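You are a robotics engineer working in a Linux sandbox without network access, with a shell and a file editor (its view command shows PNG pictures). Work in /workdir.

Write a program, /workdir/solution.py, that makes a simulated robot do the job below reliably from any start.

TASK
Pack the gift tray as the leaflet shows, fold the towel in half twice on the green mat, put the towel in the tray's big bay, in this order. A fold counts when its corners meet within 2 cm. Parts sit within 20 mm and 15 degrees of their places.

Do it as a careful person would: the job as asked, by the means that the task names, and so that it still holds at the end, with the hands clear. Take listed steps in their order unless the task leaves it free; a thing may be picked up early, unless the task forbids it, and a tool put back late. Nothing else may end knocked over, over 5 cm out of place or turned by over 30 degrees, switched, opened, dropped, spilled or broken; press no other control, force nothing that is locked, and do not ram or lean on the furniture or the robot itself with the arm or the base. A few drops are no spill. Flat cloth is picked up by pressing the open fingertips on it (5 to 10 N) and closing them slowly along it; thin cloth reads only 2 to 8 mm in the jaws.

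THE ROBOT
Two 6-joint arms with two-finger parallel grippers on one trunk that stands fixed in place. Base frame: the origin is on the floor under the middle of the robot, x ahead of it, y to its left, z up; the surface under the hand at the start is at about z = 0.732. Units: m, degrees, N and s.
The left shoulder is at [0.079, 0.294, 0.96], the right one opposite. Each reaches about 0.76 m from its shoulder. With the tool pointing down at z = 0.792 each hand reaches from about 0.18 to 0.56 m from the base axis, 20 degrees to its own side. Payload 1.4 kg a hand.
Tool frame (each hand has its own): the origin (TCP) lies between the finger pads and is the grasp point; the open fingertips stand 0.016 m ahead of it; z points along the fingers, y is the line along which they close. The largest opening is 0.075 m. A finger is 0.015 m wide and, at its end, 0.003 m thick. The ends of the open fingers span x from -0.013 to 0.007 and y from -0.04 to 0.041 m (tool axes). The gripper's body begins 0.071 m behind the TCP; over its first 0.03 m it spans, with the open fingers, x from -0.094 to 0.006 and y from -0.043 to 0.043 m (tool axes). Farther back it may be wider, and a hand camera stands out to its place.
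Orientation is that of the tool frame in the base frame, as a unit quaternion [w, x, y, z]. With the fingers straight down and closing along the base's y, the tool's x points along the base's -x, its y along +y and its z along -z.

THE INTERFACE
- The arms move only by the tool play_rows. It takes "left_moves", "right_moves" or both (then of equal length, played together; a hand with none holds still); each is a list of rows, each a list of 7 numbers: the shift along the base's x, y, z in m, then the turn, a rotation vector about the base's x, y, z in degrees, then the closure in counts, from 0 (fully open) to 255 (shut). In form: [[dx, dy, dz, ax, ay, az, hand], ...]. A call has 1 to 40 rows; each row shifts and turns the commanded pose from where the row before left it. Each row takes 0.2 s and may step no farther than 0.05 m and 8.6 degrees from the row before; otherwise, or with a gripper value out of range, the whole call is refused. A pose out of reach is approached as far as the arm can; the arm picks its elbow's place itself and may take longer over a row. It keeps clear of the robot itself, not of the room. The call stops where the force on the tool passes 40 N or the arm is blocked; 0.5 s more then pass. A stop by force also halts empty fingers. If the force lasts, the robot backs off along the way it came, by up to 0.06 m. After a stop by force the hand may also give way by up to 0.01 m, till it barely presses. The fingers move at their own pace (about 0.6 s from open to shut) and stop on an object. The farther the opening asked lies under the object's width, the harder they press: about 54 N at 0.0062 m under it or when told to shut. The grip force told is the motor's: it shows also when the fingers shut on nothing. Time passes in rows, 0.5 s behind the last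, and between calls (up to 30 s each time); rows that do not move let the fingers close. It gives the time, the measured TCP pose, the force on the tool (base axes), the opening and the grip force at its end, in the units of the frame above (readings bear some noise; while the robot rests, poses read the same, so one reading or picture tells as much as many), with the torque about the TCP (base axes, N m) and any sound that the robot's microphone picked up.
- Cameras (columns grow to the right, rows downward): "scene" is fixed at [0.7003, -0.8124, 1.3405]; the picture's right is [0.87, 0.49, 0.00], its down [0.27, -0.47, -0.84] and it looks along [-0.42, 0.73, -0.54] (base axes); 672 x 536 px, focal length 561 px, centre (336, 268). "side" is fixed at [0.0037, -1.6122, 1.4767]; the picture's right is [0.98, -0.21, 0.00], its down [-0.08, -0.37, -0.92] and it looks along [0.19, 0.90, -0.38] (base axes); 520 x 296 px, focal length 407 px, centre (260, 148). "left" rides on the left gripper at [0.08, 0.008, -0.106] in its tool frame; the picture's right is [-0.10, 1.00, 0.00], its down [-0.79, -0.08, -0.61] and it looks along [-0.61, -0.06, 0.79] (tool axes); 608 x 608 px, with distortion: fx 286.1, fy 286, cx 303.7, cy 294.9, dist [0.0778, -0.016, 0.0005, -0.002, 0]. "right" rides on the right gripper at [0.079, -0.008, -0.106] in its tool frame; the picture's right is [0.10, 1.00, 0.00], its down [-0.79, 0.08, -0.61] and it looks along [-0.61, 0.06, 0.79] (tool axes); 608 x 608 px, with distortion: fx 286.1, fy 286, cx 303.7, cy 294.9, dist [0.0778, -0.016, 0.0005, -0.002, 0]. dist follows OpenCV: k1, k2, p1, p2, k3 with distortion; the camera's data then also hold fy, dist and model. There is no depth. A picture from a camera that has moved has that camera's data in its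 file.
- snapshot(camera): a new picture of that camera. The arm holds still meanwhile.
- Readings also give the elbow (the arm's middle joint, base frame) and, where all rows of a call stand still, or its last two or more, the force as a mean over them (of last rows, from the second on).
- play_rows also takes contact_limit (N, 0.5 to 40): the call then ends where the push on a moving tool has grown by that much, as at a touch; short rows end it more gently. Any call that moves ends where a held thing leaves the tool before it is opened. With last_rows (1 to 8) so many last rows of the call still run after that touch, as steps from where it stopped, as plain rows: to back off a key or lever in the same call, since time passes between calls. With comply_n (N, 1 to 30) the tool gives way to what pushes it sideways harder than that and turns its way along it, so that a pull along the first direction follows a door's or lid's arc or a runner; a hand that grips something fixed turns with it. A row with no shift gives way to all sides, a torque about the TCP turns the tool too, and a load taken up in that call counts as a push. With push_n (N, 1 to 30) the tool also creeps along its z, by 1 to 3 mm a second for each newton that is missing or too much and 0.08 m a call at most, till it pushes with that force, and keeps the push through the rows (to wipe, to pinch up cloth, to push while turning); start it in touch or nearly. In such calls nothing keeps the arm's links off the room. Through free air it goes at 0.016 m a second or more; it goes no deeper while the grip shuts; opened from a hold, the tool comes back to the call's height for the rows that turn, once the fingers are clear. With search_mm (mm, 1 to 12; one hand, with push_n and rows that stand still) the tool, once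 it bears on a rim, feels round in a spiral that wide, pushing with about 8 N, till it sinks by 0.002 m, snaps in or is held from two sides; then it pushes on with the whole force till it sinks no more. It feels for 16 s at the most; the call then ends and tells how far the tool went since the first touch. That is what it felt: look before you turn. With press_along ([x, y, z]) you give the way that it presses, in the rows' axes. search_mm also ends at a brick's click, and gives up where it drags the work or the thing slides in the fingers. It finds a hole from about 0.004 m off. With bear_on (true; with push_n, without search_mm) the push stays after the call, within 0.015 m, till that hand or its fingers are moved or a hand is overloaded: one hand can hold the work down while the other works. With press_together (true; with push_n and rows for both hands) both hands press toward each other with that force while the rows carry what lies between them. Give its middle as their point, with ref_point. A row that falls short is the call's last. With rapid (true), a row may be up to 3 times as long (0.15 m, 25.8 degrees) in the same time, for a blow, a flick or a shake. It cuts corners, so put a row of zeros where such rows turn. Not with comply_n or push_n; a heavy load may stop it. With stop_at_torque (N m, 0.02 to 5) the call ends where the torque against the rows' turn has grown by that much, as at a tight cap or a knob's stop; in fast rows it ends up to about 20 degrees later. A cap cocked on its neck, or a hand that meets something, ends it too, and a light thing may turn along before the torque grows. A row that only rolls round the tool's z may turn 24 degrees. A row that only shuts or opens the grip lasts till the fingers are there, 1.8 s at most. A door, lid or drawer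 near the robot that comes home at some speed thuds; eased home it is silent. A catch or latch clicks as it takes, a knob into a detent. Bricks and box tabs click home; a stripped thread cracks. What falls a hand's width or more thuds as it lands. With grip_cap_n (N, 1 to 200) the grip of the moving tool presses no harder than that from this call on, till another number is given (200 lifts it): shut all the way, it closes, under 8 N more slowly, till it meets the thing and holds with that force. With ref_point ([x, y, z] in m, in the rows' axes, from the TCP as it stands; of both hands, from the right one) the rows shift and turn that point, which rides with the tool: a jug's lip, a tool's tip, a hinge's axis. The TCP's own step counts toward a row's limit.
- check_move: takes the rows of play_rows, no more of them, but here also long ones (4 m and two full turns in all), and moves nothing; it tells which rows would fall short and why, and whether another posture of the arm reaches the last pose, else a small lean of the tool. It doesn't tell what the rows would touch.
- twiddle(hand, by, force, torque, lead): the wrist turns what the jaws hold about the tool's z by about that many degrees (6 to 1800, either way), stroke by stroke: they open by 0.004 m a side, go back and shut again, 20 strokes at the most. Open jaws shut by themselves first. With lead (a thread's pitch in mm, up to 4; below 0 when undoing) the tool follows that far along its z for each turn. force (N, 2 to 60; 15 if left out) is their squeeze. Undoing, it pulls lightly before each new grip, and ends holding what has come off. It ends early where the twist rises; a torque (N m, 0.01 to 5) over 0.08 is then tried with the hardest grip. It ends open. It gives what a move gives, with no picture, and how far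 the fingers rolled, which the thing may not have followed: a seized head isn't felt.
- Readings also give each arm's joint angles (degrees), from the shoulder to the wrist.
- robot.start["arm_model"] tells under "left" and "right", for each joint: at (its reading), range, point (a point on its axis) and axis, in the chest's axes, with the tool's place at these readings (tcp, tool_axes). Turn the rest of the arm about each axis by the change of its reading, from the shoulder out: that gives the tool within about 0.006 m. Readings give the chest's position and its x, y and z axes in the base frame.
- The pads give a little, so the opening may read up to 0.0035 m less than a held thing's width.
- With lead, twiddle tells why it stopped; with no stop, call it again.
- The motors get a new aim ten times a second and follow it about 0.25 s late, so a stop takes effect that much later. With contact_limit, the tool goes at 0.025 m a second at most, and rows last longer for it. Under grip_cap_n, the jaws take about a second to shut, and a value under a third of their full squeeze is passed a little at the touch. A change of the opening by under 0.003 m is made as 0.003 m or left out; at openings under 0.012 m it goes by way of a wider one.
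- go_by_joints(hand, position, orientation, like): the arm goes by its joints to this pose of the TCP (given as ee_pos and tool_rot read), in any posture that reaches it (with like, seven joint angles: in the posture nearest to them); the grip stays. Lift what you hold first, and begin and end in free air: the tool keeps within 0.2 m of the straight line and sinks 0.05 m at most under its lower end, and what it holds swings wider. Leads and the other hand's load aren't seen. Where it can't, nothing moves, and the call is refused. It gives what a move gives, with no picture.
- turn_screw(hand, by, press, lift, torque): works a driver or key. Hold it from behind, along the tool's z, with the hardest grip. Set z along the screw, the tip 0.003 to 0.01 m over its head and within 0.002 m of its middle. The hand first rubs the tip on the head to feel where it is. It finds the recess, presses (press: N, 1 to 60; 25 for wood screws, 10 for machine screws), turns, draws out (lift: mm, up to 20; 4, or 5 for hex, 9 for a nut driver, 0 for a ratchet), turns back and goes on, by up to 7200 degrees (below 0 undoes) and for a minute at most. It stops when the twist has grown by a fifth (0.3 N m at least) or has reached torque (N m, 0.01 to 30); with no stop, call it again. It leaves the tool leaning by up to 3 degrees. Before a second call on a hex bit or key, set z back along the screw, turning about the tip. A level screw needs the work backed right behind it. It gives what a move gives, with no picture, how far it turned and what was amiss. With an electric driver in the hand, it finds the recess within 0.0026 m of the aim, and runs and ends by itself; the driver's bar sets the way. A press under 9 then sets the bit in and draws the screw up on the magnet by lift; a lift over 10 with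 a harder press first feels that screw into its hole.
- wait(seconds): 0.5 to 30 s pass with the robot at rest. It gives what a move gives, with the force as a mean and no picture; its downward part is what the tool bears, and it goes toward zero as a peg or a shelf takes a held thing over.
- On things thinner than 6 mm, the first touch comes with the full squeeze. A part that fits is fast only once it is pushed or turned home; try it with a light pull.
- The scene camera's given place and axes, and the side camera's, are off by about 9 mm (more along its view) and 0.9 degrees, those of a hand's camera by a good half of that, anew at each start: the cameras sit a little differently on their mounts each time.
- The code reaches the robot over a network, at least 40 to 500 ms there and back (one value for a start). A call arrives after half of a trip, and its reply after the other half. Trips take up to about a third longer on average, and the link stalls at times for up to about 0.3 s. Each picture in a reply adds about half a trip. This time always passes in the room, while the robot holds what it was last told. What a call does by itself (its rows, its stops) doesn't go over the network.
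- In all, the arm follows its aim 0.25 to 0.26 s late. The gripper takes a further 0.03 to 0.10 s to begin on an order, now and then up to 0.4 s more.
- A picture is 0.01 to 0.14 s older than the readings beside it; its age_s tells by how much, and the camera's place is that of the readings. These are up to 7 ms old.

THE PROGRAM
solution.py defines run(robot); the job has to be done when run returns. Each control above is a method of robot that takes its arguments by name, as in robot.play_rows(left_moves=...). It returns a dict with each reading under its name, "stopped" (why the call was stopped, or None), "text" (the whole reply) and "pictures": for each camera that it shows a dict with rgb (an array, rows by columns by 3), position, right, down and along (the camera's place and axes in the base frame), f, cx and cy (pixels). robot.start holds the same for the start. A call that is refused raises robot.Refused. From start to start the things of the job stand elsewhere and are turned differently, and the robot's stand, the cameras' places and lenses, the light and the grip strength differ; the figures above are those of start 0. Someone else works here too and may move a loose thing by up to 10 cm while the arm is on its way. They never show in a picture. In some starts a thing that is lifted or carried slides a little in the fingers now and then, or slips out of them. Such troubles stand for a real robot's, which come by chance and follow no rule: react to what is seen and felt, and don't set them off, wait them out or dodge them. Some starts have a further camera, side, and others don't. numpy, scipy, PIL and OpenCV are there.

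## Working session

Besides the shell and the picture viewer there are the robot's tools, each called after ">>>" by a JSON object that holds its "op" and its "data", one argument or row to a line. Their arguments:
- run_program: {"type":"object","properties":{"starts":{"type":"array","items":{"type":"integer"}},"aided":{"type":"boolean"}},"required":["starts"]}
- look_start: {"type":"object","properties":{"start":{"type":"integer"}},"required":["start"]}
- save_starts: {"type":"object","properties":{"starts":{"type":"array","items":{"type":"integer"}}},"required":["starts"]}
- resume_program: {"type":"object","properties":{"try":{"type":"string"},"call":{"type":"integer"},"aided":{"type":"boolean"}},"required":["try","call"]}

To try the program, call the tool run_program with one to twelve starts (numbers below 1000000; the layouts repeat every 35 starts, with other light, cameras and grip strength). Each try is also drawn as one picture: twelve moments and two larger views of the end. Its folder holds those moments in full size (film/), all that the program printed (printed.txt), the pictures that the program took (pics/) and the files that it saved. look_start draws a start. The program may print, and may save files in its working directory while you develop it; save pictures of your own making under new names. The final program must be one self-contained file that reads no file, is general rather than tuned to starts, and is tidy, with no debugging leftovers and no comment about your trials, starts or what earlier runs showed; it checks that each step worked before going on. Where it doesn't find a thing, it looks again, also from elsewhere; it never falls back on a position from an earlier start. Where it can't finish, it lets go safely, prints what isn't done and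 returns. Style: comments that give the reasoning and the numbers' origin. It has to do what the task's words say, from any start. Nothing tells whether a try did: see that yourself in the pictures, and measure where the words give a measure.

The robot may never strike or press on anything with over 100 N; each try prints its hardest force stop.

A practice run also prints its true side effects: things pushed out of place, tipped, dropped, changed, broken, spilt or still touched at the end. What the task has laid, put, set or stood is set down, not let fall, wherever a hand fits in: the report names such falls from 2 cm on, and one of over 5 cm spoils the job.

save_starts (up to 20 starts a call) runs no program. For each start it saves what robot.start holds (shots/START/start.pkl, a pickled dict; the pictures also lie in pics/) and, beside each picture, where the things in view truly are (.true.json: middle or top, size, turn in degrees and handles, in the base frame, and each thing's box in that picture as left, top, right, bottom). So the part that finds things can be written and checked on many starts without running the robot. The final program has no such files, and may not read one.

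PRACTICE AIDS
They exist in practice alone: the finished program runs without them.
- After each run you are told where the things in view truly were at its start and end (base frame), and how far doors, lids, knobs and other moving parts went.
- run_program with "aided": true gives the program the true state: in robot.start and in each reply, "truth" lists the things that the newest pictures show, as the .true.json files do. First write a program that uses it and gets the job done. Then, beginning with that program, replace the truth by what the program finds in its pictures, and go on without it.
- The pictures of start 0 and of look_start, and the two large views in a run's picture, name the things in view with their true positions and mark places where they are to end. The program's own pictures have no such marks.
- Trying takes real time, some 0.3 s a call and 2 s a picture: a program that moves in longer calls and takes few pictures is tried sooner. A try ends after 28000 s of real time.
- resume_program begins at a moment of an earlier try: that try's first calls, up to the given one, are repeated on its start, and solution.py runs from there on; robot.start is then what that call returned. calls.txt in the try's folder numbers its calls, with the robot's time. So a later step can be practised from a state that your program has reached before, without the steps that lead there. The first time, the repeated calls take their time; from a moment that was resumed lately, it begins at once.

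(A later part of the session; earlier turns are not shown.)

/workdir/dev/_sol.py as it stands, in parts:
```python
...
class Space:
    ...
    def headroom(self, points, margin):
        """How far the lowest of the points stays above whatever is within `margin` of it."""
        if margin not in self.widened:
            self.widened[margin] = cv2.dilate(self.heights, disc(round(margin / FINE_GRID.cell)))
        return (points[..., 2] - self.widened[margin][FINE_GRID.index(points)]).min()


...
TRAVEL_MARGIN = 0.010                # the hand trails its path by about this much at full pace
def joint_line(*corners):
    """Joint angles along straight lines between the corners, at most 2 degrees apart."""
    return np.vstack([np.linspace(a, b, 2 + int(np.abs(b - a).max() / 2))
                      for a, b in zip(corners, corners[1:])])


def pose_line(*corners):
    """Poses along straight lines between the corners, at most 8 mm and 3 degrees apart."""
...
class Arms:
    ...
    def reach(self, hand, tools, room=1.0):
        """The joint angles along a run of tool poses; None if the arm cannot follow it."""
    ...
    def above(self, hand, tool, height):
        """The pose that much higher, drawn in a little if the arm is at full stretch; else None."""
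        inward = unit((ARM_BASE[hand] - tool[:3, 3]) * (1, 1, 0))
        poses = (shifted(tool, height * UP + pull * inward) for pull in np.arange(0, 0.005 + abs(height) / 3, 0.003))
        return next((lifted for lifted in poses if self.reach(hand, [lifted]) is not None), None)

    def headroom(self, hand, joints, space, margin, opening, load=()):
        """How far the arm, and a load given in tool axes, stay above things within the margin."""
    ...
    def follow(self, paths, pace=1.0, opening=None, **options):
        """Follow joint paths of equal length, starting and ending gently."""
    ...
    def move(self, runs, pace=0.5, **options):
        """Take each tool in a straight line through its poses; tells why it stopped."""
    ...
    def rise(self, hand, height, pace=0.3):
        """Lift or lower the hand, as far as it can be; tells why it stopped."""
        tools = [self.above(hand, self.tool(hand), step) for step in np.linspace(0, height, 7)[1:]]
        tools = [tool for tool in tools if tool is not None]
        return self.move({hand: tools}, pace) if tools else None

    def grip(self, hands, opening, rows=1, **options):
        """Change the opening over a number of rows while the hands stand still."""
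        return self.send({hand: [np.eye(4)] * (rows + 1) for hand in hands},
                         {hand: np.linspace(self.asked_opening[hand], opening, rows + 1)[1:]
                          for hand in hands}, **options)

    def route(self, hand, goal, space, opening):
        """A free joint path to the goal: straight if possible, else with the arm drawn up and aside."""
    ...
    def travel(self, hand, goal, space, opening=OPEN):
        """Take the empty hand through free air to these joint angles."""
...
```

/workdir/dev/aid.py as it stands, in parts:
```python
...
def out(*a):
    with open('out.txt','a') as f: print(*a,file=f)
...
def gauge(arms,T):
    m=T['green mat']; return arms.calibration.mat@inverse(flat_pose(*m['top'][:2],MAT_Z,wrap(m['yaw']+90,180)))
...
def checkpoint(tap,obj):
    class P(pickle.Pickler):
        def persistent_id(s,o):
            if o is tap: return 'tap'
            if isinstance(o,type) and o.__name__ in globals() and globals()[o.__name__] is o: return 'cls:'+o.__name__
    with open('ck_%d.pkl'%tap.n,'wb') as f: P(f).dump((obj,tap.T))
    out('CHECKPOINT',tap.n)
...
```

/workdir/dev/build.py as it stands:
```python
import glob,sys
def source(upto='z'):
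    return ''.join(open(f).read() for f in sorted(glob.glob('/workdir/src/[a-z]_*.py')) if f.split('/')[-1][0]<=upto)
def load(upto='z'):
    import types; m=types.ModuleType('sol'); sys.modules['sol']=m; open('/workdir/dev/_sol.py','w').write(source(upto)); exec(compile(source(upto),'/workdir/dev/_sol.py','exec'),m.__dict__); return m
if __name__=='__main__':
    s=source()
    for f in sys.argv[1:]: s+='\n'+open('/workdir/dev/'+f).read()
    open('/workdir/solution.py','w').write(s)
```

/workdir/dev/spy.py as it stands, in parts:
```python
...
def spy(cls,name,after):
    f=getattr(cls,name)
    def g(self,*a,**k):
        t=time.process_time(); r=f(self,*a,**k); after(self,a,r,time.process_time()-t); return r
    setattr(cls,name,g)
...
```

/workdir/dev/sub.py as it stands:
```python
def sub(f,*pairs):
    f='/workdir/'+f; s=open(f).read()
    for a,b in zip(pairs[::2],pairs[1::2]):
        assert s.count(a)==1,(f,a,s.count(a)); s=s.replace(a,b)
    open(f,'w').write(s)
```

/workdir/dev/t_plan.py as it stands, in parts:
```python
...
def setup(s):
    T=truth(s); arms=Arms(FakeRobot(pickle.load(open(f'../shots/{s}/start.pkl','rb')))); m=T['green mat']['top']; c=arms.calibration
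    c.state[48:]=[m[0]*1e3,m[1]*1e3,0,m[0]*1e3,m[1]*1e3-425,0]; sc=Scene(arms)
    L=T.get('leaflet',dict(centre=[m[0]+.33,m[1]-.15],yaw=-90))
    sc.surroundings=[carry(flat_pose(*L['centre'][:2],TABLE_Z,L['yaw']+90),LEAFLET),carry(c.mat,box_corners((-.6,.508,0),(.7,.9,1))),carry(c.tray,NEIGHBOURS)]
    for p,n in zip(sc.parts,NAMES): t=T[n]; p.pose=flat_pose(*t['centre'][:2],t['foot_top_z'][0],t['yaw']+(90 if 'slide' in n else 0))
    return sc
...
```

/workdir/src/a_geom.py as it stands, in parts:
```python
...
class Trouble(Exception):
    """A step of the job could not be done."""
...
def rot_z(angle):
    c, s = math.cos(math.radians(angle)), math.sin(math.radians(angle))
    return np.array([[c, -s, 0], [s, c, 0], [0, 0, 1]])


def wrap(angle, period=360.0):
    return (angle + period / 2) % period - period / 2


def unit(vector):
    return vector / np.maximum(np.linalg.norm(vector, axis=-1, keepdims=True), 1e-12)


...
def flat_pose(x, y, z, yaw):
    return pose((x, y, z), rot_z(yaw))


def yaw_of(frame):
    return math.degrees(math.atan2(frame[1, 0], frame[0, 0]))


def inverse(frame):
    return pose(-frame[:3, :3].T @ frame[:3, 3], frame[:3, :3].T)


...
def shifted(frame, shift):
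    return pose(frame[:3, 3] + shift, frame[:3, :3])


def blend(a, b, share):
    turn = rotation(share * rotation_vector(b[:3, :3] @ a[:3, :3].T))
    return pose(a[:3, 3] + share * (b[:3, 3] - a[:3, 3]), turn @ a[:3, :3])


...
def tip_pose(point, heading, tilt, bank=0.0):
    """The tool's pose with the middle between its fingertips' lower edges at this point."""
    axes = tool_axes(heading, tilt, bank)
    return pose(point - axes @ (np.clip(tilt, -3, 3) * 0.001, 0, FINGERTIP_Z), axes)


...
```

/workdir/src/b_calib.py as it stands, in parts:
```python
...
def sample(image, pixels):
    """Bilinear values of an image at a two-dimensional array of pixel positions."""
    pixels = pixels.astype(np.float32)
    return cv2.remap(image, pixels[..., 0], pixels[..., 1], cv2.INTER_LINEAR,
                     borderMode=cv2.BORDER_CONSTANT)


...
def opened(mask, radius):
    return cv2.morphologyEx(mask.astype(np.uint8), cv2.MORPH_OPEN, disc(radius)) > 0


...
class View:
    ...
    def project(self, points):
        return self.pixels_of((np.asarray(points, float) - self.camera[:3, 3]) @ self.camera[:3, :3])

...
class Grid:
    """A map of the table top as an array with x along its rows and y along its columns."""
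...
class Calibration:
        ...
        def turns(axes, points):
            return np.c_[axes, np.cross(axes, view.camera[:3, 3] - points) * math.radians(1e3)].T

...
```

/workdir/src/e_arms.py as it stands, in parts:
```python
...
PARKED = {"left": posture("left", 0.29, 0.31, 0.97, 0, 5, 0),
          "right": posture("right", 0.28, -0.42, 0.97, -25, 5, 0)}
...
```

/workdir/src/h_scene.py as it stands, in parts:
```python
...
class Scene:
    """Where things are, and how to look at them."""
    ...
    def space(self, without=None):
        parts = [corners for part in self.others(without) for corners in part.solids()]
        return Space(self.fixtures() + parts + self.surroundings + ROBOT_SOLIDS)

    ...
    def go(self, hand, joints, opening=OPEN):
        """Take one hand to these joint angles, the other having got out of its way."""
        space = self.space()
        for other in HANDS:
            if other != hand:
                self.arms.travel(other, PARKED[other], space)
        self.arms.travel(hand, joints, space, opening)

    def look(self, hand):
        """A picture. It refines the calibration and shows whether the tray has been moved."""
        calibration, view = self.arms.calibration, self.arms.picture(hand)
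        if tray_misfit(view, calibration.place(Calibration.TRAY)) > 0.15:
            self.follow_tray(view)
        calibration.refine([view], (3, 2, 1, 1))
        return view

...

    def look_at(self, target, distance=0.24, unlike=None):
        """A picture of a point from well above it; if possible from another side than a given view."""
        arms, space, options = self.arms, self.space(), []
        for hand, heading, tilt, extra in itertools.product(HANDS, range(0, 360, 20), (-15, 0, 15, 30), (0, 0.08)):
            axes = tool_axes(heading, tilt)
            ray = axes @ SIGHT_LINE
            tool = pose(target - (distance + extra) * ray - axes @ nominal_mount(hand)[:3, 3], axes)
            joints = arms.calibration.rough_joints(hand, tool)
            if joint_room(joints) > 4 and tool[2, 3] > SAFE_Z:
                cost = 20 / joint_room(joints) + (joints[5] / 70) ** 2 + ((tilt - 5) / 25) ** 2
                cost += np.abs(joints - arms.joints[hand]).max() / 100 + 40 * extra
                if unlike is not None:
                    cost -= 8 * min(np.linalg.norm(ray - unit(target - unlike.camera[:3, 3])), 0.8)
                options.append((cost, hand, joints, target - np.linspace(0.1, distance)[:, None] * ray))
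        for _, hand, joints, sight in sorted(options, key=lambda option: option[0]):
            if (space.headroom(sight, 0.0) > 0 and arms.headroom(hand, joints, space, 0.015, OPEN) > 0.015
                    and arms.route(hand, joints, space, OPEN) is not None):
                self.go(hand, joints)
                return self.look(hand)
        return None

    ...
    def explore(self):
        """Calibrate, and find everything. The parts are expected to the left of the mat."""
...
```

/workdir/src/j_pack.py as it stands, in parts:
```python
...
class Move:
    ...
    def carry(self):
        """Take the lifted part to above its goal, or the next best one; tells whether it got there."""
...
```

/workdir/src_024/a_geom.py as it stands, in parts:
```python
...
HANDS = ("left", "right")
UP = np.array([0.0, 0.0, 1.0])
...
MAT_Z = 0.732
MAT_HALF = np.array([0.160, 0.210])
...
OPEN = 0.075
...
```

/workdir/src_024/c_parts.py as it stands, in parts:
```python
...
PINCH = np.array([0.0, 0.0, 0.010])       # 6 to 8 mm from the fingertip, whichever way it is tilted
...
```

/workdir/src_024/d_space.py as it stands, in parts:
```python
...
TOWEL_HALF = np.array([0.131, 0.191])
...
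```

```bash
cd /workdir && cat > src/k_towel.py <<'E'


# ---------------------------------------------------------------------------------------------
# The towel
# ---------------------------------------------------------------------------------------------

LAYER = 0.0033           # the thickness of one layer of the towel
OUTSIDE = 0.008          # the outer fingertip lands on the mat this far beyond the edge it pinches
PRESS = 7                # N, in the middle of the range that picks up flat cloth
# By the number of layers: how far from the corner the edge is pinched, the opening it takes to
# gather all the layers, and the least that the jaws read when they hold them.
Bite = collections.namedtuple("Bite", "inset opening least")
BITES = {1: Bite(0.030, 0.032, 0.0015), 2: Bite(0.040, 0.046, 0.0052), 4: Bite(0.045, 0.066, 0.0080)}


def cloth_evidence(views, points):
    """At each point, how many more views show the towel than the mat, the table or the tray."""
    total = 0.0
    for view in views:
        ground = view.green | view.table | view.wood
        white = ~ground & (view.brightness > np.median(view.brightness[view.blue] if view.blue.any() else 765))
        total = total + sample(np.float32(view.clear * (1.0 * (view.blue | white) - ground)), view.project(points))
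    return total


def find_edge(views, point, outward):
    """Where the towel ends along a line through a point, within 4 cm of it; None if not in sight."""
    along, aside = np.mgrid[-80:81, -24:25] * 0.0005
    strip = point + along[..., None] * outward + aside[..., None] * np.cross(UP, outward)
    # A thick edge is best measured from straight above.
    for view in sorted(views, key=lambda view: abs(unit(point - view.camera[:3, 3]) @ outward)):
        evidence = cloth_evidence([view], strip).mean(1)
        k = evidence.cumsum().argmax()
        if 8 <= k < len(evidence) - 9 and evidence[k - 8:k].mean() > 0.3 and evidence[k + 1:k + 9].mean() < -0.3:
            return point + (along[k, 0] + 0.00025) * outward
    return None


def hop(start, end, height):
    """Tool poses that take a pinched edge over: low, so that the layer below is not dragged along."""
    length = np.linalg.norm((end - start)[:2, 3])
    return [shifted(blend(start, end, share), min(height, 1.2 * share * length, 0.9 * (1 - share) * length) * UP)
            for share in np.linspace(0, 1, 25)[1:]]


class Towel:
    """The towel on the mat: a rectangle with its x away from the robot, of one or more layers."""

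    def __init__(self, scene):
        self.scene, self.arms, self.space = scene, scene.arms, scene.space()
        self.layers, self.frame, self.half, self.views = 1, scene.arms.calibration.mat, TOWEL_HALF, []

    # ---- Seeing it

    def measure(self):
        """Look at the towel from above and fit the rectangle to it."""
        mat, z = self.arms.calibration.mat, MAT_Z + 0.001 + self.layers * LAYER / 2
        spots = [carry(self.frame, (0, share * self.half[1], 0)) for share in (0.6, -0.6)]
        self.views = [view for view in (self.scene.look_at(spot, 0.28, steep=True) for spot in spots) if view]
        grid = Grid(-MAT_HALF - 0.04, MAT_HALF + 0.04, 0.002)
        points = carry(mat, np.dstack([grid.points, np.full(grid.shape, z - MAT_Z)]))
        labels, count = ndimage.label(opened(cloth_evidence(self.views, points) > 0.5, 4))
        if not count:
            raise Trouble("the towel was not found on the mat")
        cells = grid.points[labels == 1 + np.bincount(labels.ravel())[1:].argmax()]
        yaw = wrap(cv2.minAreaRect(np.float32(cells))[2], 90)
        low, high = np.percentile(cells @ rot_z(yaw)[:2, :2], (0.5, 99.5), axis=0)
        self.frame = mat @ flat_pose(0, 0, z - MAT_Z, yaw) @ flat_pose(*(low + high) / 2, 0, 0)
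        self.half = (high - low) / 2

    def edge_point(self, outward, along, views=None):
        """The point on the edge that faces `outward`, a bite's inset short of the corner at `along`.

        Both are axes of the towel, as (x, y). Edges that are out of sight are taken from the rectangle.
        """
        inset, axes = BITES[self.layers].inset, self.frame[:3, :2]
        corner = carry(self.frame, np.r_[np.add(outward, along) * self.half, 0])
        point = corner - inset * axes @ along
        for origin, normal in ((corner - 0.02 * axes @ outward, axes @ along), (point, axes @ outward)):
            found = find_edge(self.views if views is None else views, origin, normal)
            point = point if found is None else point + found - origin
        return point

    # ---- Holding it

    def usable(self, hand, tool, opening):
        """Whether the arm can come down to this pose at the cloth."""
        path = self.arms.reach(hand, [shifted(tool, height * UP) for height in (0.0, 0.008, 0.05)], room=3.0)
        return path is not None and self.arms.headroom(hand, path[1], self.space, 0.004, opening) > 0

    def pinch_pose(self, hand, outward, along, skews):
        """The pose in which a hand pinches an edge, facing along it, and its skew.

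        The hand is banked so that one fingertip is on the mat and the other on the cloth. It is
        tilted, and turned outwards by a skew, as far as the arm needs to reach.
        """
        opening, side = BITES[self.layers].opening, np.cross(along, outward)
        point, bank = self.edge_point(outward, along), math.degrees(math.asin(self.layers * LAYER / opening))
        for skew, tilt in sorted(itertools.product(skews, range(-24, 45, 4)), key=lambda a: a[0] + 1.2 * abs(a[1] - 8)):
            closing = rot_z(-side * skew) @ self.frame[:3, :2] @ outward
            tool = tip_pose(point + (OUTSIDE - opening / 2) * closing,
                            math.degrees(math.atan2(closing[1], closing[0])) + 90 * side, tilt, side * bank)
            if self.usable(hand, tool, opening):
                return tool, skew
        raise Trouble(f"the {hand} hand cannot reach the towel's edge")

    def pinch(self, outward, corners, tools):
        """Gather an edge between the fingertips and lift it a little; tells whether all hands hold it."""
        arms, bite, hands = self.arms, BITES[self.layers], list(tools)
        for hand in HANDS:
            if hand not in hands:
                arms.travel(hand, PARKED[hand], self.space)
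        for hand, along in corners.items():
            arms.travel(hand, arms.reach(hand, [shifted(tools[hand], 0.05 * UP)])[0], self.space, bite.opening)
            planned = self.edge_point(outward, along)
            seen = find_edge([self.scene.look(hand)], planned, self.frame[:3, :2] @ outward)
            if seen is None or np.linalg.norm(seen - planned) > 0.012:
                return False
            tools[hand] = shifted(tools[hand], seen - planned)
        for height in (0.008, 0.008, 0.0):
            arms.move({hand: [shifted(tool, height * UP)] for hand, tool in tools.items()}, pace=0.3)
        # The press stays while the jaws shut, unless a stop ends it. They shut by 4 mm a row.
        arms.grip(hands, bite.opening, rows=5, push_n=PRESS)
        for press in ({}, {"push_n": PRESS}, {"push_n": PRESS}):
            if not arms.grip(hands, 0.0, rows=2 + int(max(arms.opening[hand] for hand in hands) / 0.004), **press):
                break
            arms.asked_opening.update({hand: arms.opening[hand] for hand in hands})
        arms.grip(hands, 0.0, rows=2)
        arms.move({hand: [shifted(arms.tool(hand), 0.025 * UP)] for hand in hands}, pace=0.3)
        if self.holds(hands):
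            return True
        self.let_go(tools)
        return False

    def holds(self, hands):
        return all(self.arms.opening[hand] > BITES[self.layers].least for hand in hands)

    def let_go(self, tools):
        """Lay the pinched cloth down at these poses, open the jaws slowly and rise from it."""
        arms = self.arms
        for _ in range(2):
            arms.move({hand: [tool] for hand, tool in tools.items()}, pace=0.3)
        arms.grip(list(tools), min(BITES[self.layers].opening + 0.012, OPEN), rows=4)
        for hand in tools:
            arms.rise(hand, 0.07, pace=0.4)

    # ---- Folding it

    def landing_pose(self, hand, outward, along, start, skew, height):
        """The pose in which a hand lays the edge it has pinched on the opposite one.

        Turned over, the cloth has its skew mirrored. The hand leans so that the edge falls outwards.
        """
        bite, side, direction = BITES[self.layers], np.cross(along, outward), self.frame[:3, :2] @ outward
        # The fingertips hold the cloth a bite from its edge; rounding into the jaws takes up 10 mm.
        point = self.edge_point(-outward, along) + (bite.opening - OUTSIDE - 0.010) * direction
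        point += (0.006 + self.layers * LAYER / 2) * UP
        heading = math.degrees(math.atan2(direction[1], direction[0]))
        options = itertools.product(range(-10, 50, 5), range(-40, 25, 5), range(-24, 45, 4))
        for turn, bank, tilt in sorted(options, key=lambda a: 1.5 * abs(a[0] - skew) + abs(a[1] - 15) + abs(a[2] - 8)):
            tool = tip_pose(point, heading + side * (90 + turn), tilt, -side * bank)
            if self.usable(hand, tool, 0.03) and self.arms.reach(hand, hop(start, tool, height), -1.0) is not None:
                return tool
        raise Trouble(f"the {hand} hand cannot lay the towel's edge down")

    def fold(self, outward, corners, skews, height, bias):
        """Take the edge that faces `outward` over to the opposite one; each hand holds one corner."""
        arms, outward = self.arms, np.array(outward)
        for _ in range(4):
            starts, ends = {}, {}
            for hand, along in corners.items():
                starts[hand], skew = self.pinch_pose(hand, outward, along, skews)
                ends[hand] = self.landing_pose(hand, outward, along, starts[hand], skew, height)
            targets = {hand: self.edge_point(-outward, along) for hand, along in corners.items()}
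            if self.pinch(outward, corners, starts):
                break
            self.measure()
        else:
            raise Trouble("the towel could not be pinched")
        paths = {hand: hop(arms.tool(hand), ends[hand], height) for hand in corners}
        arms.move({hand: path[:17] for hand, path in paths.items()}, pace=0.4)
        # The lower layer slides on the mat as it is pinched and lifted, so see where it is now.
        views = [self.scene.look(hand) for hand in corners]
        shifts = {hand: self.edge_point(-outward, along, views) - targets[hand] for hand, along in corners.items()}
        direction = self.frame[:3, :2] @ outward
        common = np.mean([shift - (shift @ direction) * direction for shift in shifts.values()], axis=0)
        for hand, shift in shifts.items():
            shift = common + (shift @ direction) * direction + self.frame[:3, :2] @ bias
            paths[hand] = [shifted(tool, share * shift) for tool, share in zip(paths[hand][17:], np.linspace(0.4, 1, 7))]
        arms.move(paths, pace=0.3)
        self.let_go({hand: path[-1] for hand, path in paths.items()})
        self.frame = shifted(self.frame, -direction * (self.half @ np.abs(outward)) / 2)
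        self.layers, self.half = 2 * self.layers, self.half * (1 - np.abs(outward) / 2)
        self.measure()

    # ---- Putting it in the tray

    def hanging_pose(self, point, heading):
        """The most upright pose in which the right hand holds the towel at this point."""
        for tilt, bank in sorted(itertools.product(range(-20, 50, 5), range(-45, 46, 5)), key=lambda a: abs(a[0] - 5) + abs(a[1])):
            tool = tip_pose(point, heading, tilt, bank)
            joints = self.arms.reach("right", [tool], room=4.0)
            if joints is not None and self.arms.headroom("right", joints[0], self.space, 0.004, 0.012) > 0:
                return tool
        raise Trouble("the right hand cannot carry the towel to the tray")

    def stow(self):
        """Pinch all four corners, so they stay together, and lay the hanging towel along the bay."""
        arms, outward, corners = self.arms, np.array((0, -1)), {"right": (-1, 0)}
        for _ in range(4):
            tools = {"right": self.pinch_pose("right", outward, corners["right"], [0])[0]}
            if self.pinch(outward, corners, tools):
                break
            self.measure()
        else:
            raise Trouble("the folded towel could not be pinched")
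        tray, inset = arms.calibration.tray, BITES[self.layers].inset
        peeled = self.hanging_pose(self.edge_point(outward, corners["right"]) + self.frame[:3, :3] @ (0, 0.13, 0.2), yaw_of(self.frame))
        y = 0.09 - self.half[0] + inset
        over, touching, laid = (self.hanging_pose(carry(tray, point), yaw_of(tray) + 90)
                                for point in ((-0.085, y + 0.02, 0.205), (-0.085, y + 0.02, 0.155), (0.045, y, 0.03)))
        path = pose_line(arms.tool("right"), peeled)[1:]
        arms.move({"right": path[:len(path) // 3]}, pace=0.4)
        self.scene.look("right")
        arms.move({"right": path[len(path) // 3:]}, pace=0.4)
        arms.follow({"right": joint_line(arms.joints["right"], arms.reach("right", [over])[0])}, pace=0.4)
        arms.move({"right": pose_line(over, touching, laid)[1:]}, pace=0.3)
        self.let_go({"right": laid})
E
cd dev && cat > p.py <<'E'
from sub import sub
sub('src/h_scene.py',
'''    def look_at(self, target, distance=0.24, unlike=None):
        """A picture of a point from well above it; if possible from another side than a given view."""
''','''    def look_at(self, target, distance=0.24, unlike=None, steep=False):
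        """A picture of a point from well above it; if asked, from straight above or unlike a given view."""
''',
'''                if unlike is not None:
''','''                cost += 10 * steep * np.linalg.norm(ray[:2])
                if unlike is not None:
''')
E
python3 p.py; cat > e12.py <<'E'
def tcorners(tap,arms,label=''):
    t=tap.T['towel']; G=gauge(arms,tap.T); c=carry(G,np.array(t.get('own_corners') or t['corners']))
    L=carry(inverse(arms.calibration.mat),c)*1e3; d=lambda i,j:(L[i]-L[j])[:2].round().astype(int).tolist()
    out('TOWEL',label,L.round().astype(int).tolist(),'c1-c0',d(1,0),'c2-c3',d(2,3),'c2-c0',d(2,0),'c3-c0',d(3,0),'spread %.0f'%max(np.linalg.norm(a-b) for a in L for b in L))
    return L
def _meas(T,a,r,t):
    f=inverse(T.arms.calibration.mat)@T.frame; out('MEASURED',T.layers,(f[:2,3]*1e3).round(),round(yaw_of(f),1),(T.half*2e3).round()); tcorners(T.arms.robot,T.arms,'m%d'%T.layers)
    T.arms.robot.log[-1].update(towel=(T.layers,T.frame,T.half))
spy(Towel,'measure',_meas)
spy(Towel,'pinch',lambda T,a,r,t:out('PINCH' if r else '!PINCH FAILED',T.layers,[T.arms.opening[h] for h in a[2]]))
def _pose(T,a,r,t,n):
    R=(r[0] if isinstance(r,tuple) else r); out(n,a[0] if isinstance(a[0],str) else '',(carry(inverse(T.arms.calibration.mat),carry(R,(0,0,.016)))*1e3).round(),'z',R[:3,2].round(2),'y',R[:3,1].round(2))
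for _n in ('pinch_pose','landing_pose','hanging_pose'): spy(Towel,_n,lambda T,a,r,t,_n=_n:_pose(T,a,r,t,_n))
_look=Scene.look
def _tl(s,h):
    v=_look(s,h)
    if getattr(s,'tw',0) and s.arms.opening[h]<.015: tcorners(s.arms.robot,s.arms,'held'); out('  tip',(carry(inverse(s.arms.calibration.mat),carry(v.tool,(0,0,.016)))*1e3).round())
    return v
Scene.look=_tl
def towel_part(tap,sc):
    arms=sc.arms; sc.tw=1; T=Towel(sc); T.measure(); checkpoint(tap,T)
    T.fold((1,0),{'right':(0,-1),'left':(0,1)},range(0,50,5),.055,(0,-.005)); checkpoint(tap,T); L=tcorners(tap,arms); print('F1',(L[1]-L[0])[:2].round(),(L[2]-L[3])[:2].round(),end=' ')
    T.fold((0,1),{'left':(-1,0)},[0],.08,(0,0)); checkpoint(tap,T); L=tcorners(tap,arms); print('F2',(L[1:]-L[0])[:,:2].round().tolist(),end=' ')
    T.stow(); sc.look_at(carry(arms.calibration.tray,(0,.09,0)),.28,steep=True); L=tcorners(tap,arms,'stowed'); print('S',(L[1:]-L[0])[:,:2].round().tolist(),round(max(np.linalg.norm(a-b) for a in L for b in L)))
    for h in HANDS: sc.go(h,PARKED[h])
def experiment(tap,arms):
    sc=Scene(arms); sc.explore(); towel_part(tap,sc)
E
cat > t_tw4.py <<'E'
from t_plan import *
import sol
sol.find_edge=lambda *a:None
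for s in (0,34,11,3,1,2,12,18,7,26,5,21,19,23):
    sc=setup(s); arms=sc.arms; c=arms.calibration
    for p in sc.parts: p.pose=c.tray@flat_pose(*p.place,0,p.turns[0])
    T=Towel(sc); T.frame=c.mat@flat_pose(-.003,-.003,.0027,3.5); txt=''; t0=time.time()
    def d(t,hd0):
        R=t[:3,:3]; z=R[:,2]; y=R[:,1]; return '(z %.2f %.2f yz %.2f)'%(z[0],z[1],y[2])
    try:
        for o,cs,sk,h in (((1,0),{'right':(0,-1),'left':(0,1)},range(0,50,5),.055),((0,1),{'left':(-1,0)},[0],.08)):
            o=np.array(o)
            for hand,al in cs.items():
                a,k=T.pinch_pose(hand,o,al,sk); b=T.landing_pose(hand,o,al,a,k,h); txt+=' %s k%d %s->%s'%(hand[0],k,d(a,0),d(b,0))
                if arms.route(hand,arms.reach(hand,[shifted(a,.05*UP)])[0],T.space,OPEN) is None: txt+=' NOROUTE'
            T.frame=shifted(T.frame,-T.frame[:3,:2]@o*((T.half@o)/2-.012)+T.layers*LAYER/2*UP); T.half=T.half*(1-o/2); T.layers*=2
        a,k=T.pinch_pose('right',np.array((0,-1)),(-1,0),[0]); txt+=' S'+d(a,0)
        for pt in ((-.085,.09,.205),(-.085,.09,.155),(.045,.07,.03)): txt+=d(T.hanging_pose(carry(c.tray,pt),90),0)
    except Trouble as e: txt+=' !!! '+str(e)
    print(s,c.mat[:2,3],txt,'%.1fs'%(time.time()-t0))
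E
python3 t_tw4.py 2>&1 | sed 's/(z /(/g; s/0\././g'
```

```text
0 [ .345 -.065]  r k0 (-.11 .13 yz .10)->(.16 .21 yz -.17) l k0 (-.09 -.14 yz -.10)->(-.08 -.14 yz -.09) l k0 (-.06 -.15 yz -.14)->(-.09 -.51 yz -.50) S(-.01 .20 yz .20)(.00 .09 yz .00)(.00 .09 yz .00)(.00 .09 yz .00) .4s
34 [ .345 -.015]  r k0 (-.11 .13 yz .10)->(.16 .21 yz -.17) l k0 (-.09 -.14 yz -.10)->(-.08 -.14 yz -.09) l k0 (-.06 -.15 yz -.14)->(.02 -.26 yz -.26) S(-.01 .20 yz .20)(.00 .09 yz .00)(.00 .09 yz .00)(.00 .09 yz .00) .2s
11 [.345 .035]  r k0 (-.11 .13 yz .10)->(.16 .21 yz -.17) l k0 (-.09 -.14 yz -.10)->(-.08 -.14 yz -.09) l k0 (-.06 -.15 yz -.14)->(.07 .00 yz .00) S(-.01 .20 yz .20)(.00 .09 yz .00)(.00 .09 yz .00)(.00 .09 yz .00) .2s
3 [.345 .135]  r k0 (-.12 .20 yz .10)->(.16 .21 yz -.17) l k0 (-.09 -.14 yz -.10)->(-.08 -.14 yz -.09) l k0 (-.06 -.15 yz -.14)->(-.02 .26 yz .26) NOROUTE S(-.01 .20 yz .20)(.00 .09 yz .00)(.00 .09 yz .00)(.00 .09 yz .00) .4s
1 [ .395 -.065]  r k0 (-.11 .13 yz .10)->(.25 .15 yz -.26) l k0 (-.09 -.14 yz -.10)->(.27 -.12 yz .26) l k0 (.15 -.13 yz -.14)->(.15 -.49 yz -.50) S(.12 .21 yz .20)(.00 .09 yz .00)(.00 .09 yz .00)(.00 .09 yz .00) .2s
2 [ .395 -.015]  r k25 (.08 .47 yz .09)->(.16 .24 yz -.26) l k0 (-.09 -.14 yz -.10)->(.27 -.12 yz .26) l k0 (.15 -.13 yz -.14)->(.15 -.25 yz -.26) S(.12 .21 yz .20)(.00 .09 yz .00)(.00 .09 yz .00)(.00 .09 yz .00) .2s
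12 [.395 .135]  r k0 (-.14 .58 yz .08)->(.25 .15 yz -.26) l k0 (-.09 -.14 yz -.10)->(.27 -.12 yz .26) l k0 (.15 -.13 yz -.14)->(.12 .27 yz .26) S(.12 .21 yz .20)(.00 .09 yz .00)(.00 .09 yz .00)(.00 .09 yz .00) .1s
18 [ .445 -.065]  r k20 (.02 .42 yz .09)->(.18 .23 yz -.26) l k5 (-.03 -.48 yz -.09)->(.26 -.14 yz .26) l k0 (.15 -.13 yz -.14)->(.15 -.49 yz -.50) S(.12 .21 yz .20)(.00 .09 yz .00)(.00 .09 yz .00)(.00 .09 yz .00) .1s
7 [ .445 -.015]  r k15 (.00 .54 yz .09)->(.20 .21 yz -.26) l k0 (-.07 -.47 yz -.09)->(.27 -.12 yz .26) l k0 (.15 -.13 yz -.14)->(.22 -.25 yz -.25) S(.12 .21 yz .20)(.00 .09 yz .00)(.00 .09 yz .00)(.00 .09 yz .00) .1s
26 [.445 .035]  r k15 (.02 .59 yz .08)->(.20 .21 yz -.26) l k0 (-.08 -.35 yz -.10)->(.27 -.12 yz .26) l k0 (.15 -.13 yz -.14)->(.21 -.07 yz -.09) S(.12 .21 yz .20)(.00 .09 yz .00)(.00 .09 yz .00)(.00 .09 yz .00) .1s
5 [.445 .085]  r k20 (.07 .59 yz .08)->(.18 .23 yz -.26) l k0 (-.09 -.28 yz -.10)->(.27 -.12 yz .26) l k0 (.15 -.13 yz -.14)->(.20 .10 yz .09) S(.12 .21 yz .20)(.00 .09 yz .00)(.00 .09 yz .00)(.00 .09 yz .00) .1s
21 [ .495 -.015]  r k30 (.22 .66 yz .07)->(.14 .25 yz -.26) l k15 (.11 -.64 yz -.08)->(.23 -.18 yz .26) l k0 (.15 -.13 yz -.14)->(.28 -.33 yz -.33) S(.12 .21 yz .20)(.00 .09 yz .00)(.00 .09 yz .00)(.00 .09 yz .00) .1s
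19 [.495 .035]  r k30 (.22 .66 yz .07)->(.14 .25 yz -.26) l k20 (.14 -.58 yz -.08)->(.21 -.20 yz .26) l k0 (.15 -.13 yz -.14)->(.28 -.16 yz -.17) S(.12 .21 yz .20)(.00 .09 yz .00)(.00 .09 yz .00)(.00 .09 yz .00) .1s
23 [.495 .085]  r k30 (.22 .66 yz .07)->(.14 .25 yz -.26) l k25 (.16 -.51 yz -.09)->(.19 -.22 yz .26) l k0 (.15 -.13 yz -.14)->(.14 -.08 yz -.09) S(.12 .21 yz .20)(.00 .09 yz .00)(.00 .09 yz .00)(.00 .09 yz .00) .1s
```

```bash
cd /workdir/dev && cat > p.py <<'E'
from sub import sub
sub('src/k_towel.py',
'''        return path is not None and self.arms.headroom(hand, path[1], self.space, 0.004, opening) > 0
''','''        return path is not None and all(self.arms.headroom(hand, joints, self.space, margin, opening) > 0
                                        for joints, margin in zip(path[1:], (0.004, TRAVEL_MARGIN)))
''')
E
python3 p.py; python3 t_tw4.py 2>&1 | sed 's/(z /(/g; s/0\././g' | head -4; cd ..; python3 dev/build.py aid.py spy.py e12.py
```

```text
0 [ .345 -.065]  r k0 (-.11 .13 yz .10)->(.16 .21 yz -.17) l k0 (-.09 -.14 yz -.10)->(-.08 -.14 yz -.09) l k0 (-.06 -.15 yz -.14)->(-.09 -.51 yz -.50) S(-.01 .20 yz .20)(.00 .09 yz .00)(.00 .09 yz .00)(.00 .09 yz .00) .3s
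34 [ .345 -.015]  r k0 (-.11 .13 yz .10)->(.16 .21 yz -.17) l k0 (-.09 -.14 yz -.10)->(-.08 -.14 yz -.09) l k0 (-.06 -.15 yz -.14)->(.02 -.26 yz -.26) S(-.01 .20 yz .20)(.00 .09 yz .00)(.00 .09 yz .00)(.00 .09 yz .00) .2s
11 [.345 .035]  r k0 (-.11 .13 yz .10)->(.16 .21 yz -.17) l k0 (-.09 -.14 yz -.10)->(-.08 -.14 yz -.09) l k0 (-.06 -.15 yz -.14)->(.07 .00 yz .00) S(-.01 .20 yz .20)(.00 .09 yz .00)(.00 .09 yz .00)(.00 .09 yz .00) .1s
3 [.345 .135]  r k0 (-.12 .20 yz .10)->(.16 .21 yz -.17) l k0 (-.09 -.14 yz -.10)->(-.08 -.14 yz -.09) l k0 (-.06 -.15 yz -.14)->(-.02 .26 yz .26) NOROUTE S(-.01 .20 yz .20)(.00 .09 yz .00)(.00 .09 yz .00)(.00 .09 yz .00) .3s
```

>>> {"op": "run_program", "data": {
  "starts": [0,3,2,18,5,21],
  "aided": true
}}

```text
start 0: the program ran to its end; ended at 236 s after 113 calls; force stops 0; side effects: none; picture: runs/025_start0/film.png
truly, at the start (base frame, m): blue left-foot slide middle [0.274, 0.331, 0.761], turned 97.0 degrees; blue right-foot slide middle [0.293, 0.206, 0.761], turned -92.0 degrees; soap bar middle [0.548, 0.342, 0.743], turned 80.0 degrees; nail brush middle [0.415, 0.308, 0.743], turned -90.0 degrees; bubble bath middle [0.653, 0.123, 0.766], turned -3.0 degrees; towel middle [0.345, -0.064, 0.735], its own corners [[0.22, -0.267, 0.735], [0.482, -0.251, 0.736], [0.464, 0.131, 0.735], [0.202, 0.115, 0.735]], 100% lying open; green mat top [0.345, -0.065, 0.732], turned -90.0 degrees; tray's big bay top [0.345, -0.4, 0.735], turned -90.0 degrees; leaflet middle [0.66, -0.153, 0.863], turned -82.0 degrees; gift tray middle [0.345, -0.49, 0.748], turned -90.0 degrees
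truly, at the end (base frame, m): blue left-foot slide middle [0.274, 0.331, 0.761], turned 97.0 degrees; blue right-foot slide middle [0.293, 0.206, 0.761], turned -92.0 degrees; soap bar middle [0.548, 0.342, 0.743], turned 80.0 degrees; nail brush middle [0.415, 0.308, 0.743], turned -90.0 degrees; towel middle [0.275, -0.157, 0.745], its own corners [[0.223, -0.251, 0.735], [0.217, -0.245, 0.742], [0.231, -0.267, 0.746], [0.217, -0.246, 0.755]], 27% lying open; green mat top [0.345, -0.065, 0.732], turned -90.0 degrees; tray's big bay top [0.345, -0.4, 0.735], turned -90.0 degrees; gift tray middle [0.345, -0.49, 0.748], turned -90.0 degrees; leaflet middle [0.66, -0.153, 0.863], turned -82.0 degrees
F1 [-7.  5.] [4. 4.] F2 [[-6.0, 6.0], [8.0, -16.0], [-6.0, 5.0]] Traceback (most recent call last):
  File "solution.py", line 2355, in run
    try: arms=experiment(tap,arms) or arms
              ~~~~~~~~~~^^^^^^^^^^
  File "solution.py", line 2446, in experiment
    sc=Scene(arms); sc.explore(); towel_part(tap,sc)
                                  ~~~~~~~~~~^^^^^^^^
  File "solution.py", line 2443, in towel_part
    T.stow(); sc.look_at(carry(arms.calibration.tray,(0,.09,0)),.28,steep=True); L=tcorners(tap,arms,'stowed'); print('S',(L[1:]-L[0])[:,:2].round().tolist(),round(max(np.linalg.norm(a-b) for a in L for b in L)))
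    ~~~~~~^^
  File "solution.py", line 2302, in stow
    tools = {"right": self.pinch_pose("right", outward, corners["right"], [0])[0]}
                      ~~~~~~~~~~~~~~~^^^^^^^^^^^^^^^^^^^^^^^^^^^^^^^^^^^^^^^^^
  File "solution.py", line 2388, in g
    t=time.process_time(); r=f(self,*a,**k); after(self,a,r,time.process_time()-t); return r
                             ~^^^^^^^^^^^^^
  File "solution.py", line 2196, in pinch_pose
    raise Trouble(f"the {hand} hand cannot reach the towel's edge")
<run_path>.Trouble: the right hand cannot reach the towel's edge

start 3: the program ran to its end; ended at 243 s after 113 calls; force stops 0; side effects: none; picture: runs/025_start3/film.png
truly, at the start (base frame, m): blue left-foot slide middle [0.287, 0.516, 0.761], turned 84.0 degrees; blue right-foot slide middle [0.262, 0.394, 0.761], turned -97.0 degrees; soap bar middle [0.451, 0.461, 0.743], turned -72.0 degrees; nail brush middle [0.482, 0.544, 0.743], turned 82.0 degrees; bubble bath middle [0.586, 0.332, 0.766], turned 44.0 degrees; towel middle [0.345, 0.136, 0.735], its own corners [[0.22, -0.067, 0.735], [0.482, -0.051, 0.736], [0.464, 0.331, 0.735], [0.202, 0.315, 0.735]], 100% lying open; green mat top [0.345, 0.135, 0.732], turned -90.0 degrees; tray's big bay top [0.345, -0.2, 0.735], turned -90.0 degrees; gift tray middle [0.345, -0.29, 0.748], turned -90.0 degrees; leaflet middle [0.669, 0.038, 0.863], turned -99.0 degrees
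truly, at the end (base frame, m): blue left-foot slide middle [0.287, 0.516, 0.761], turned 84.0 degrees; blue right-foot slide middle [0.262, 0.394, 0.761], turned -97.0 degrees; soap bar middle [0.451, 0.461, 0.743], turned -72.0 degrees; nail brush middle [0.482, 0.544, 0.743], turned 82.0 degrees; bubble bath middle [0.586, 0.332, 0.766], turned 44.0 degrees; towel middle [0.352, -0.191, 0.749], its own corners [[0.441, -0.263, 0.738], [0.438, -0.251, 0.744], [0.435, -0.26, 0.749], [0.431, -0.265, 0.757]], 26% lying open; green mat top [0.345, 0.135, 0.732], turned -90.0 degrees; tray's big bay top [0.345, -0.2, 0.735], turned -90.0 degrees; gift tray middle [0.345, -0.29, 0.748], turned -90.0 degrees; small grey right-foot slide middle [0.405, -0.567, 0.761], turned 93.0 degrees; yellow tie head middle [0.289, -0.701, 0.737], turned -101.0 degrees; small yellow left-foot slide middle [0.402, -0.756, 0.762], turned 90.0 degrees
F1 [14. -1.] [ 5. -8.] F2 [[12.0, -2.0], [2.0, 1.0], [2.0, 4.0]] S [[-3.0, 12.0], [-6.0, 3.0], [-10.0, -2.0]] 22

start 2: the program ran to its end; ended at 268 s after 112 calls; force stops 0; side effects: none; picture: runs/025_start2/film.png
truly, at the start (base frame, m): blue left-foot slide middle [0.411, 0.398, 0.761], turned -91.0 degrees; blue right-foot slide middle [0.313, 0.289, 0.761], turned 97.0 degrees; soap bar middle [0.608, 0.268, 0.743], turned -153.0 degrees; nail brush middle [0.447, 0.243, 0.743], turned -88.0 degrees; bubble bath middle [0.596, 0.179, 0.766], turned -93.0 degrees; towel middle [0.395, -0.014, 0.735], its own corners [[0.27, -0.217, 0.735], [0.532, -0.201, 0.736], [0.514, 0.181, 0.735], [0.252, 0.165, 0.735]], 100% lying open; green mat top [0.395, -0.015, 0.732], turned -90.0 degrees; tray's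 big bay top [0.395, -0.35, 0.735], turned -90.0 degrees
truly, at the end (base frame, m): blue left-foot slide middle [0.411, 0.398, 0.761], turned -91.0 degrees; blue right-foot slide middle [0.313, 0.289, 0.761], turned 97.0 degrees; soap bar middle [0.608, 0.268, 0.743], turned -153.0 degrees; nail brush middle [0.447, 0.243, 0.743], turned -88.0 degrees; bubble bath middle [0.596, 0.179, 0.766], turned -93.0 degrees; towel middle [0.344, -0.126, 0.745], its own corners [[0.292, -0.221, 0.735], [0.294, -0.222, 0.741], [0.295, -0.228, 0.748], [0.303, -0.212, 0.755]], 27% lying open; green mat top [0.395, -0.015, 0.732], turned -90.0 degrees; tray's big bay top [0.395, -0.35, 0.735], turned -90.0 degrees; gift tray middle [0.395, -0.44, 0.748], turned -90.0 degrees; leaflet middle [0.675, -0.299, 0.863], turned -91.0 degrees
F1 [ 2. -1.] [-8. -7.] F2 [[2.0, -1.0], [3.0, -7.0], [11.0, 9.0]] Traceback (most recent call last):
  File "solution.py", line 2355, in run
    try: arms=experiment(tap,arms) or arms
              ~~~~~~~~~~^^^^^^^^^^
  File "solution.py", line 2446, in experiment
    sc=Scene(arms); sc.explore(); towel_part(tap,sc)
                                  ~~~~~~~~~~^^^^^^^^
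  File "solution.py", line 2443, in towel_part
    T.stow(); sc.look_at(carry(arms.calibration.tray,(0,.09,0)),.28,steep=True); L=tcorners(tap,arms,'stowed'); print('S',(L[1:]-L[0])[:,:2].round().tolist(),round(max(np.linalg.norm(a-b) for a in L for b in L)))
    ~~~~~~^^
  File "solution.py", line 2302, in stow
    tools = {"right": self.pinch_pose("right", outward, corners["right"], [0])[0]}
                      ~~~~~~~~~~~~~~~^^^^^^^^^^^^^^^^^^^^^^^^^^^^^^^^^^^^^^^^^
  File "solution.py", line 2388, in g
    t=time.process_time(); r=f(self,*a,**k); after(self,a,r,time.process_time()-t); return r
                             ~^^^^^^^^^^^^^
  File "solution.py", line 2196, in pinch_pose
    raise Trouble(f"the {hand} hand cannot reach the towel's edge")
<run_path>.Trouble: the right hand cannot reach the towel's edge

start 18: the program ran to its end; ended at 229 s after 88 calls; force stops 0; side effects: none; picture: runs/025_start18/film.png
truly, at the start (base frame, m): blue left-foot slide middle [0.394, 0.346, 0.761], turned 86.0 degrees; blue right-foot slide middle [0.356, 0.216, 0.761], turned -96.0 degrees; soap bar middle [0.546, 0.339, 0.743], turned -1.0 degrees; nail brush middle [0.614, 0.243, 0.743], turned -143.0 degrees; bubble bath middle [0.521, 0.237, 0.766], turned -169.0 degrees; towel middle [0.445, -0.064, 0.735], its own corners [[0.32, -0.267, 0.735], [0.582, -0.251, 0.736], [0.564, 0.131, 0.735], [0.302, 0.115, 0.735]], 100% lying open; green mat top [0.445, -0.065, 0.732], turned -90.0 degrees; tray's big bay top [0.445, -0.4, 0.735], turned -90.0 degrees
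truly, at the end (base frame, m): blue left-foot slide middle [0.394, 0.346, 0.761], turned 86.0 degrees; blue right-foot slide middle [0.356, 0.216, 0.761], turned -96.0 degrees; soap bar middle [0.546, 0.339, 0.743], turned -1.0 degrees; nail brush middle [0.614, 0.243, 0.743], turned -143.0 degrees; bubble bath middle [0.521, 0.237, 0.766], turned -169.0 degrees; towel middle [0.387, -0.16, 0.745], its own corners [[0.323, -0.248, 0.735], [0.324, -0.239, 0.743], [0.332, -0.261, 0.743], [0.325, -0.241, 0.751]], 27% lying open; green mat top [0.445, -0.065, 0.732], turned -90.0 degrees; tray's big bay top [0.445, -0.4, 0.735], turned -90.0 degrees; gift tray middle [0.445, -0.49, 0.748], turned -90.0 degrees; leaflet middle [0.765, -0.185, 0.863], turned -89.0 degrees
F1 [3. 6.] [9. 5.] F2 [[1.0, 9.0], [9.0, -13.0], [2.0, 7.0]] Traceback (most recent call last):
  File "solution.py", line 2355, in run
    try: arms=experiment(tap,arms) or arms
              ~~~~~~~~~~^^^^^^^^^^
  File "solution.py", line 2446, in experiment
    sc=Scene(arms); sc.explore(); towel_part(tap,sc)
                                  ~~~~~~~~~~^^^^^^^^
  File "solution.py", line 2443, in towel_part
    T.stow(); sc.look_at(carry(arms.calibration.tray,(0,.09,0)),.28,steep=True); L=tcorners(tap,arms,'stowed'); print('S',(L[1:]-L[0])[:,:2].round().tolist(),round(max(np.linalg.norm(a-b) for a in L for b in L)))
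    ~~~~~~^^
  File "solution.py", line 2302, in stow
    tools = {"right": self.pinch_pose("right", outward, corners["right"], [0])[0]}
                      ~~~~~~~~~~~~~~~^^^^^^^^^^^^^^^^^^^^^^^^^^^^^^^^^^^^^^^^^
  File "solution.py", line 2388, in g
    t=time.process_time(); r=f(self,*a,**k); after(self,a,r,time.process_time()-t); return r
                             ~^^^^^^^^^^^^^
  File "solution.py", line 2196, in pinch_pose
    raise Trouble(f"the {hand} hand cannot reach the towel's edge")
<run_path>.Trouble: the right hand cannot reach the towel's edge

start 5: the program ran to its end; ended at 185 s after 89 calls; force stops 0; side effects: none; picture: runs/025_start5/film.png
truly, at the start (base frame, m): blue left-foot slide middle [0.434, 0.485, 0.761], turned 65.0 degrees; blue right-foot slide middle [0.355, 0.348, 0.761], turned -92.0 degrees; soap bar middle [0.64, 0.414, 0.743], turned 170.0 degrees; nail brush middle [0.671, 0.498, 0.743], turned 59.0 degrees; bubble bath middle [0.566, 0.337, 0.766], turned -60.0 degrees; towel middle [0.445, 0.086, 0.735], its own corners [[0.32, -0.117, 0.735], [0.582, -0.101, 0.736], [0.564, 0.281, 0.735], [0.302, 0.265, 0.735]], 100% lying open; green mat top [0.445, 0.085, 0.732], turned -90.0 degrees; tray's big bay top [0.445, -0.25, 0.735], turned -90.0 degrees; gift tray middle [0.445, -0.34, 0.748], turned -90.0 degrees
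truly, at the end (base frame, m): blue left-foot slide middle [0.434, 0.485, 0.761], turned 65.0 degrees; blue right-foot slide middle [0.355, 0.348, 0.761], turned -92.0 degrees; soap bar middle [0.64, 0.414, 0.743], turned 170.0 degrees; nail brush middle [0.671, 0.498, 0.743], turned 59.0 degrees; bubble bath middle [0.566, 0.337, 0.766], turned -60.0 degrees; towel middle [0.384, 0.081, 0.739], its own corners [[0.335, -0.117, 0.735], [0.34, -0.117, 0.743], [0.309, 0.257, 0.744], [0.31, 0.264, 0.735]], 51% lying open; green mat top [0.445, 0.085, 0.732], turned -90.0 degrees; tray's big bay top [0.445, -0.25, 0.735], turned -90.0 degrees; gift tray middle [0.445, -0.34, 0.748], turned -90.0 degrees; leaflet middle [0.779, -0.041, 0.863], turned -94.0 degrees; small grey right-foot slide middle [0.505, -0.617, 0.761], turned 93.0 degrees; yellow tie head middle [0.389, -0.751, 0.737], turned -101.0 degrees
F1 [5. 0.] [-1. -7.] Traceback (most recent call last):
  File "solution.py", line 2355, in run
    try: arms=experiment(tap,arms) or arms
              ~~~~~~~~~~^^^^^^^^^^
  File "solution.py", line 2446, in experiment
    sc=Scene(arms); sc.explore(); towel_part(tap,sc)
                                  ~~~~~~~~~~^^^^^^^^
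  File "solution.py", line 2442, in towel_part
    T.fold((0,1),{'left':(-1,0)},[0],.08,(0,0)); checkpoint(tap,T); L=tcorners(tap,arms); print('F2',(L[1:]-L[0])[:,:2].round().tolist(),end=' ')
    ~~~~~~^^^^^^^^^^^^^^^^^^^^^^^^^^^^^^^^^^^^^
  File "solution.py", line 2270, in fold
    raise Trouble("the towel could not be pinched")
<run_path>.Trouble: the towel could not be pinched

start 21: the program ran to its end; ended at 254 s after 114 calls; force stops 0; side effects: none; picture: runs/025_start21/film.png
truly, at the start (base frame, m): blue left-foot slide middle [0.415, 0.349, 0.761], turned 88.0 degrees; blue right-foot slide middle [0.435, 0.25, 0.761], turned -92.0 degrees; soap bar middle [0.756, 0.206, 0.743], turned -59.0 degrees; nail brush middle [0.648, 0.307, 0.743], turned 73.0 degrees; bubble bath middle [0.357, 0.434, 0.766], turned 175.0 degrees; towel middle [0.495, -0.014, 0.735], its own corners [[0.37, -0.217, 0.735], [0.632, -0.201, 0.736], [0.614, 0.181, 0.735], [0.352, 0.165, 0.735]], 100% lying open; green mat top [0.495, -0.015, 0.732], turned -90.0 degrees; tray's big bay top [0.495, -0.35, 0.735], turned -90.0 degrees; gift tray middle [0.495, -0.44, 0.748], turned -90.0 degrees
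truly, at the end (base frame, m): blue left-foot slide middle [0.415, 0.349, 0.761], turned 88.0 degrees; blue right-foot slide middle [0.435, 0.25, 0.761], turned -92.0 degrees; soap bar middle [0.756, 0.206, 0.743], turned -59.0 degrees; nail brush middle [0.648, 0.307, 0.743], turned 73.0 degrees; bubble bath middle [0.357, 0.434, 0.766], turned 175.0 degrees; towel middle [0.5, -0.351, 0.748], its own corners [[0.595, -0.416, 0.738], [0.592, -0.411, 0.744], [0.598, -0.41, 0.75], [0.578, -0.415, 0.757]], 26% lying open; green mat top [0.495, -0.015, 0.732], turned -90.0 degrees; tray's big bay top [0.495, -0.35, 0.735], turned -90.0 degrees; gift tray middle [0.495, -0.44, 0.748], turned -90.0 degrees
F1 [ 2. 10.] [-0.  1.] F2 [[2.0, 9.0], [2.0, -6.0], [5.0, 9.0]] S [[-3.0, 5.0], [3.0, 6.0], [-17.0, 1.0]] 26
```

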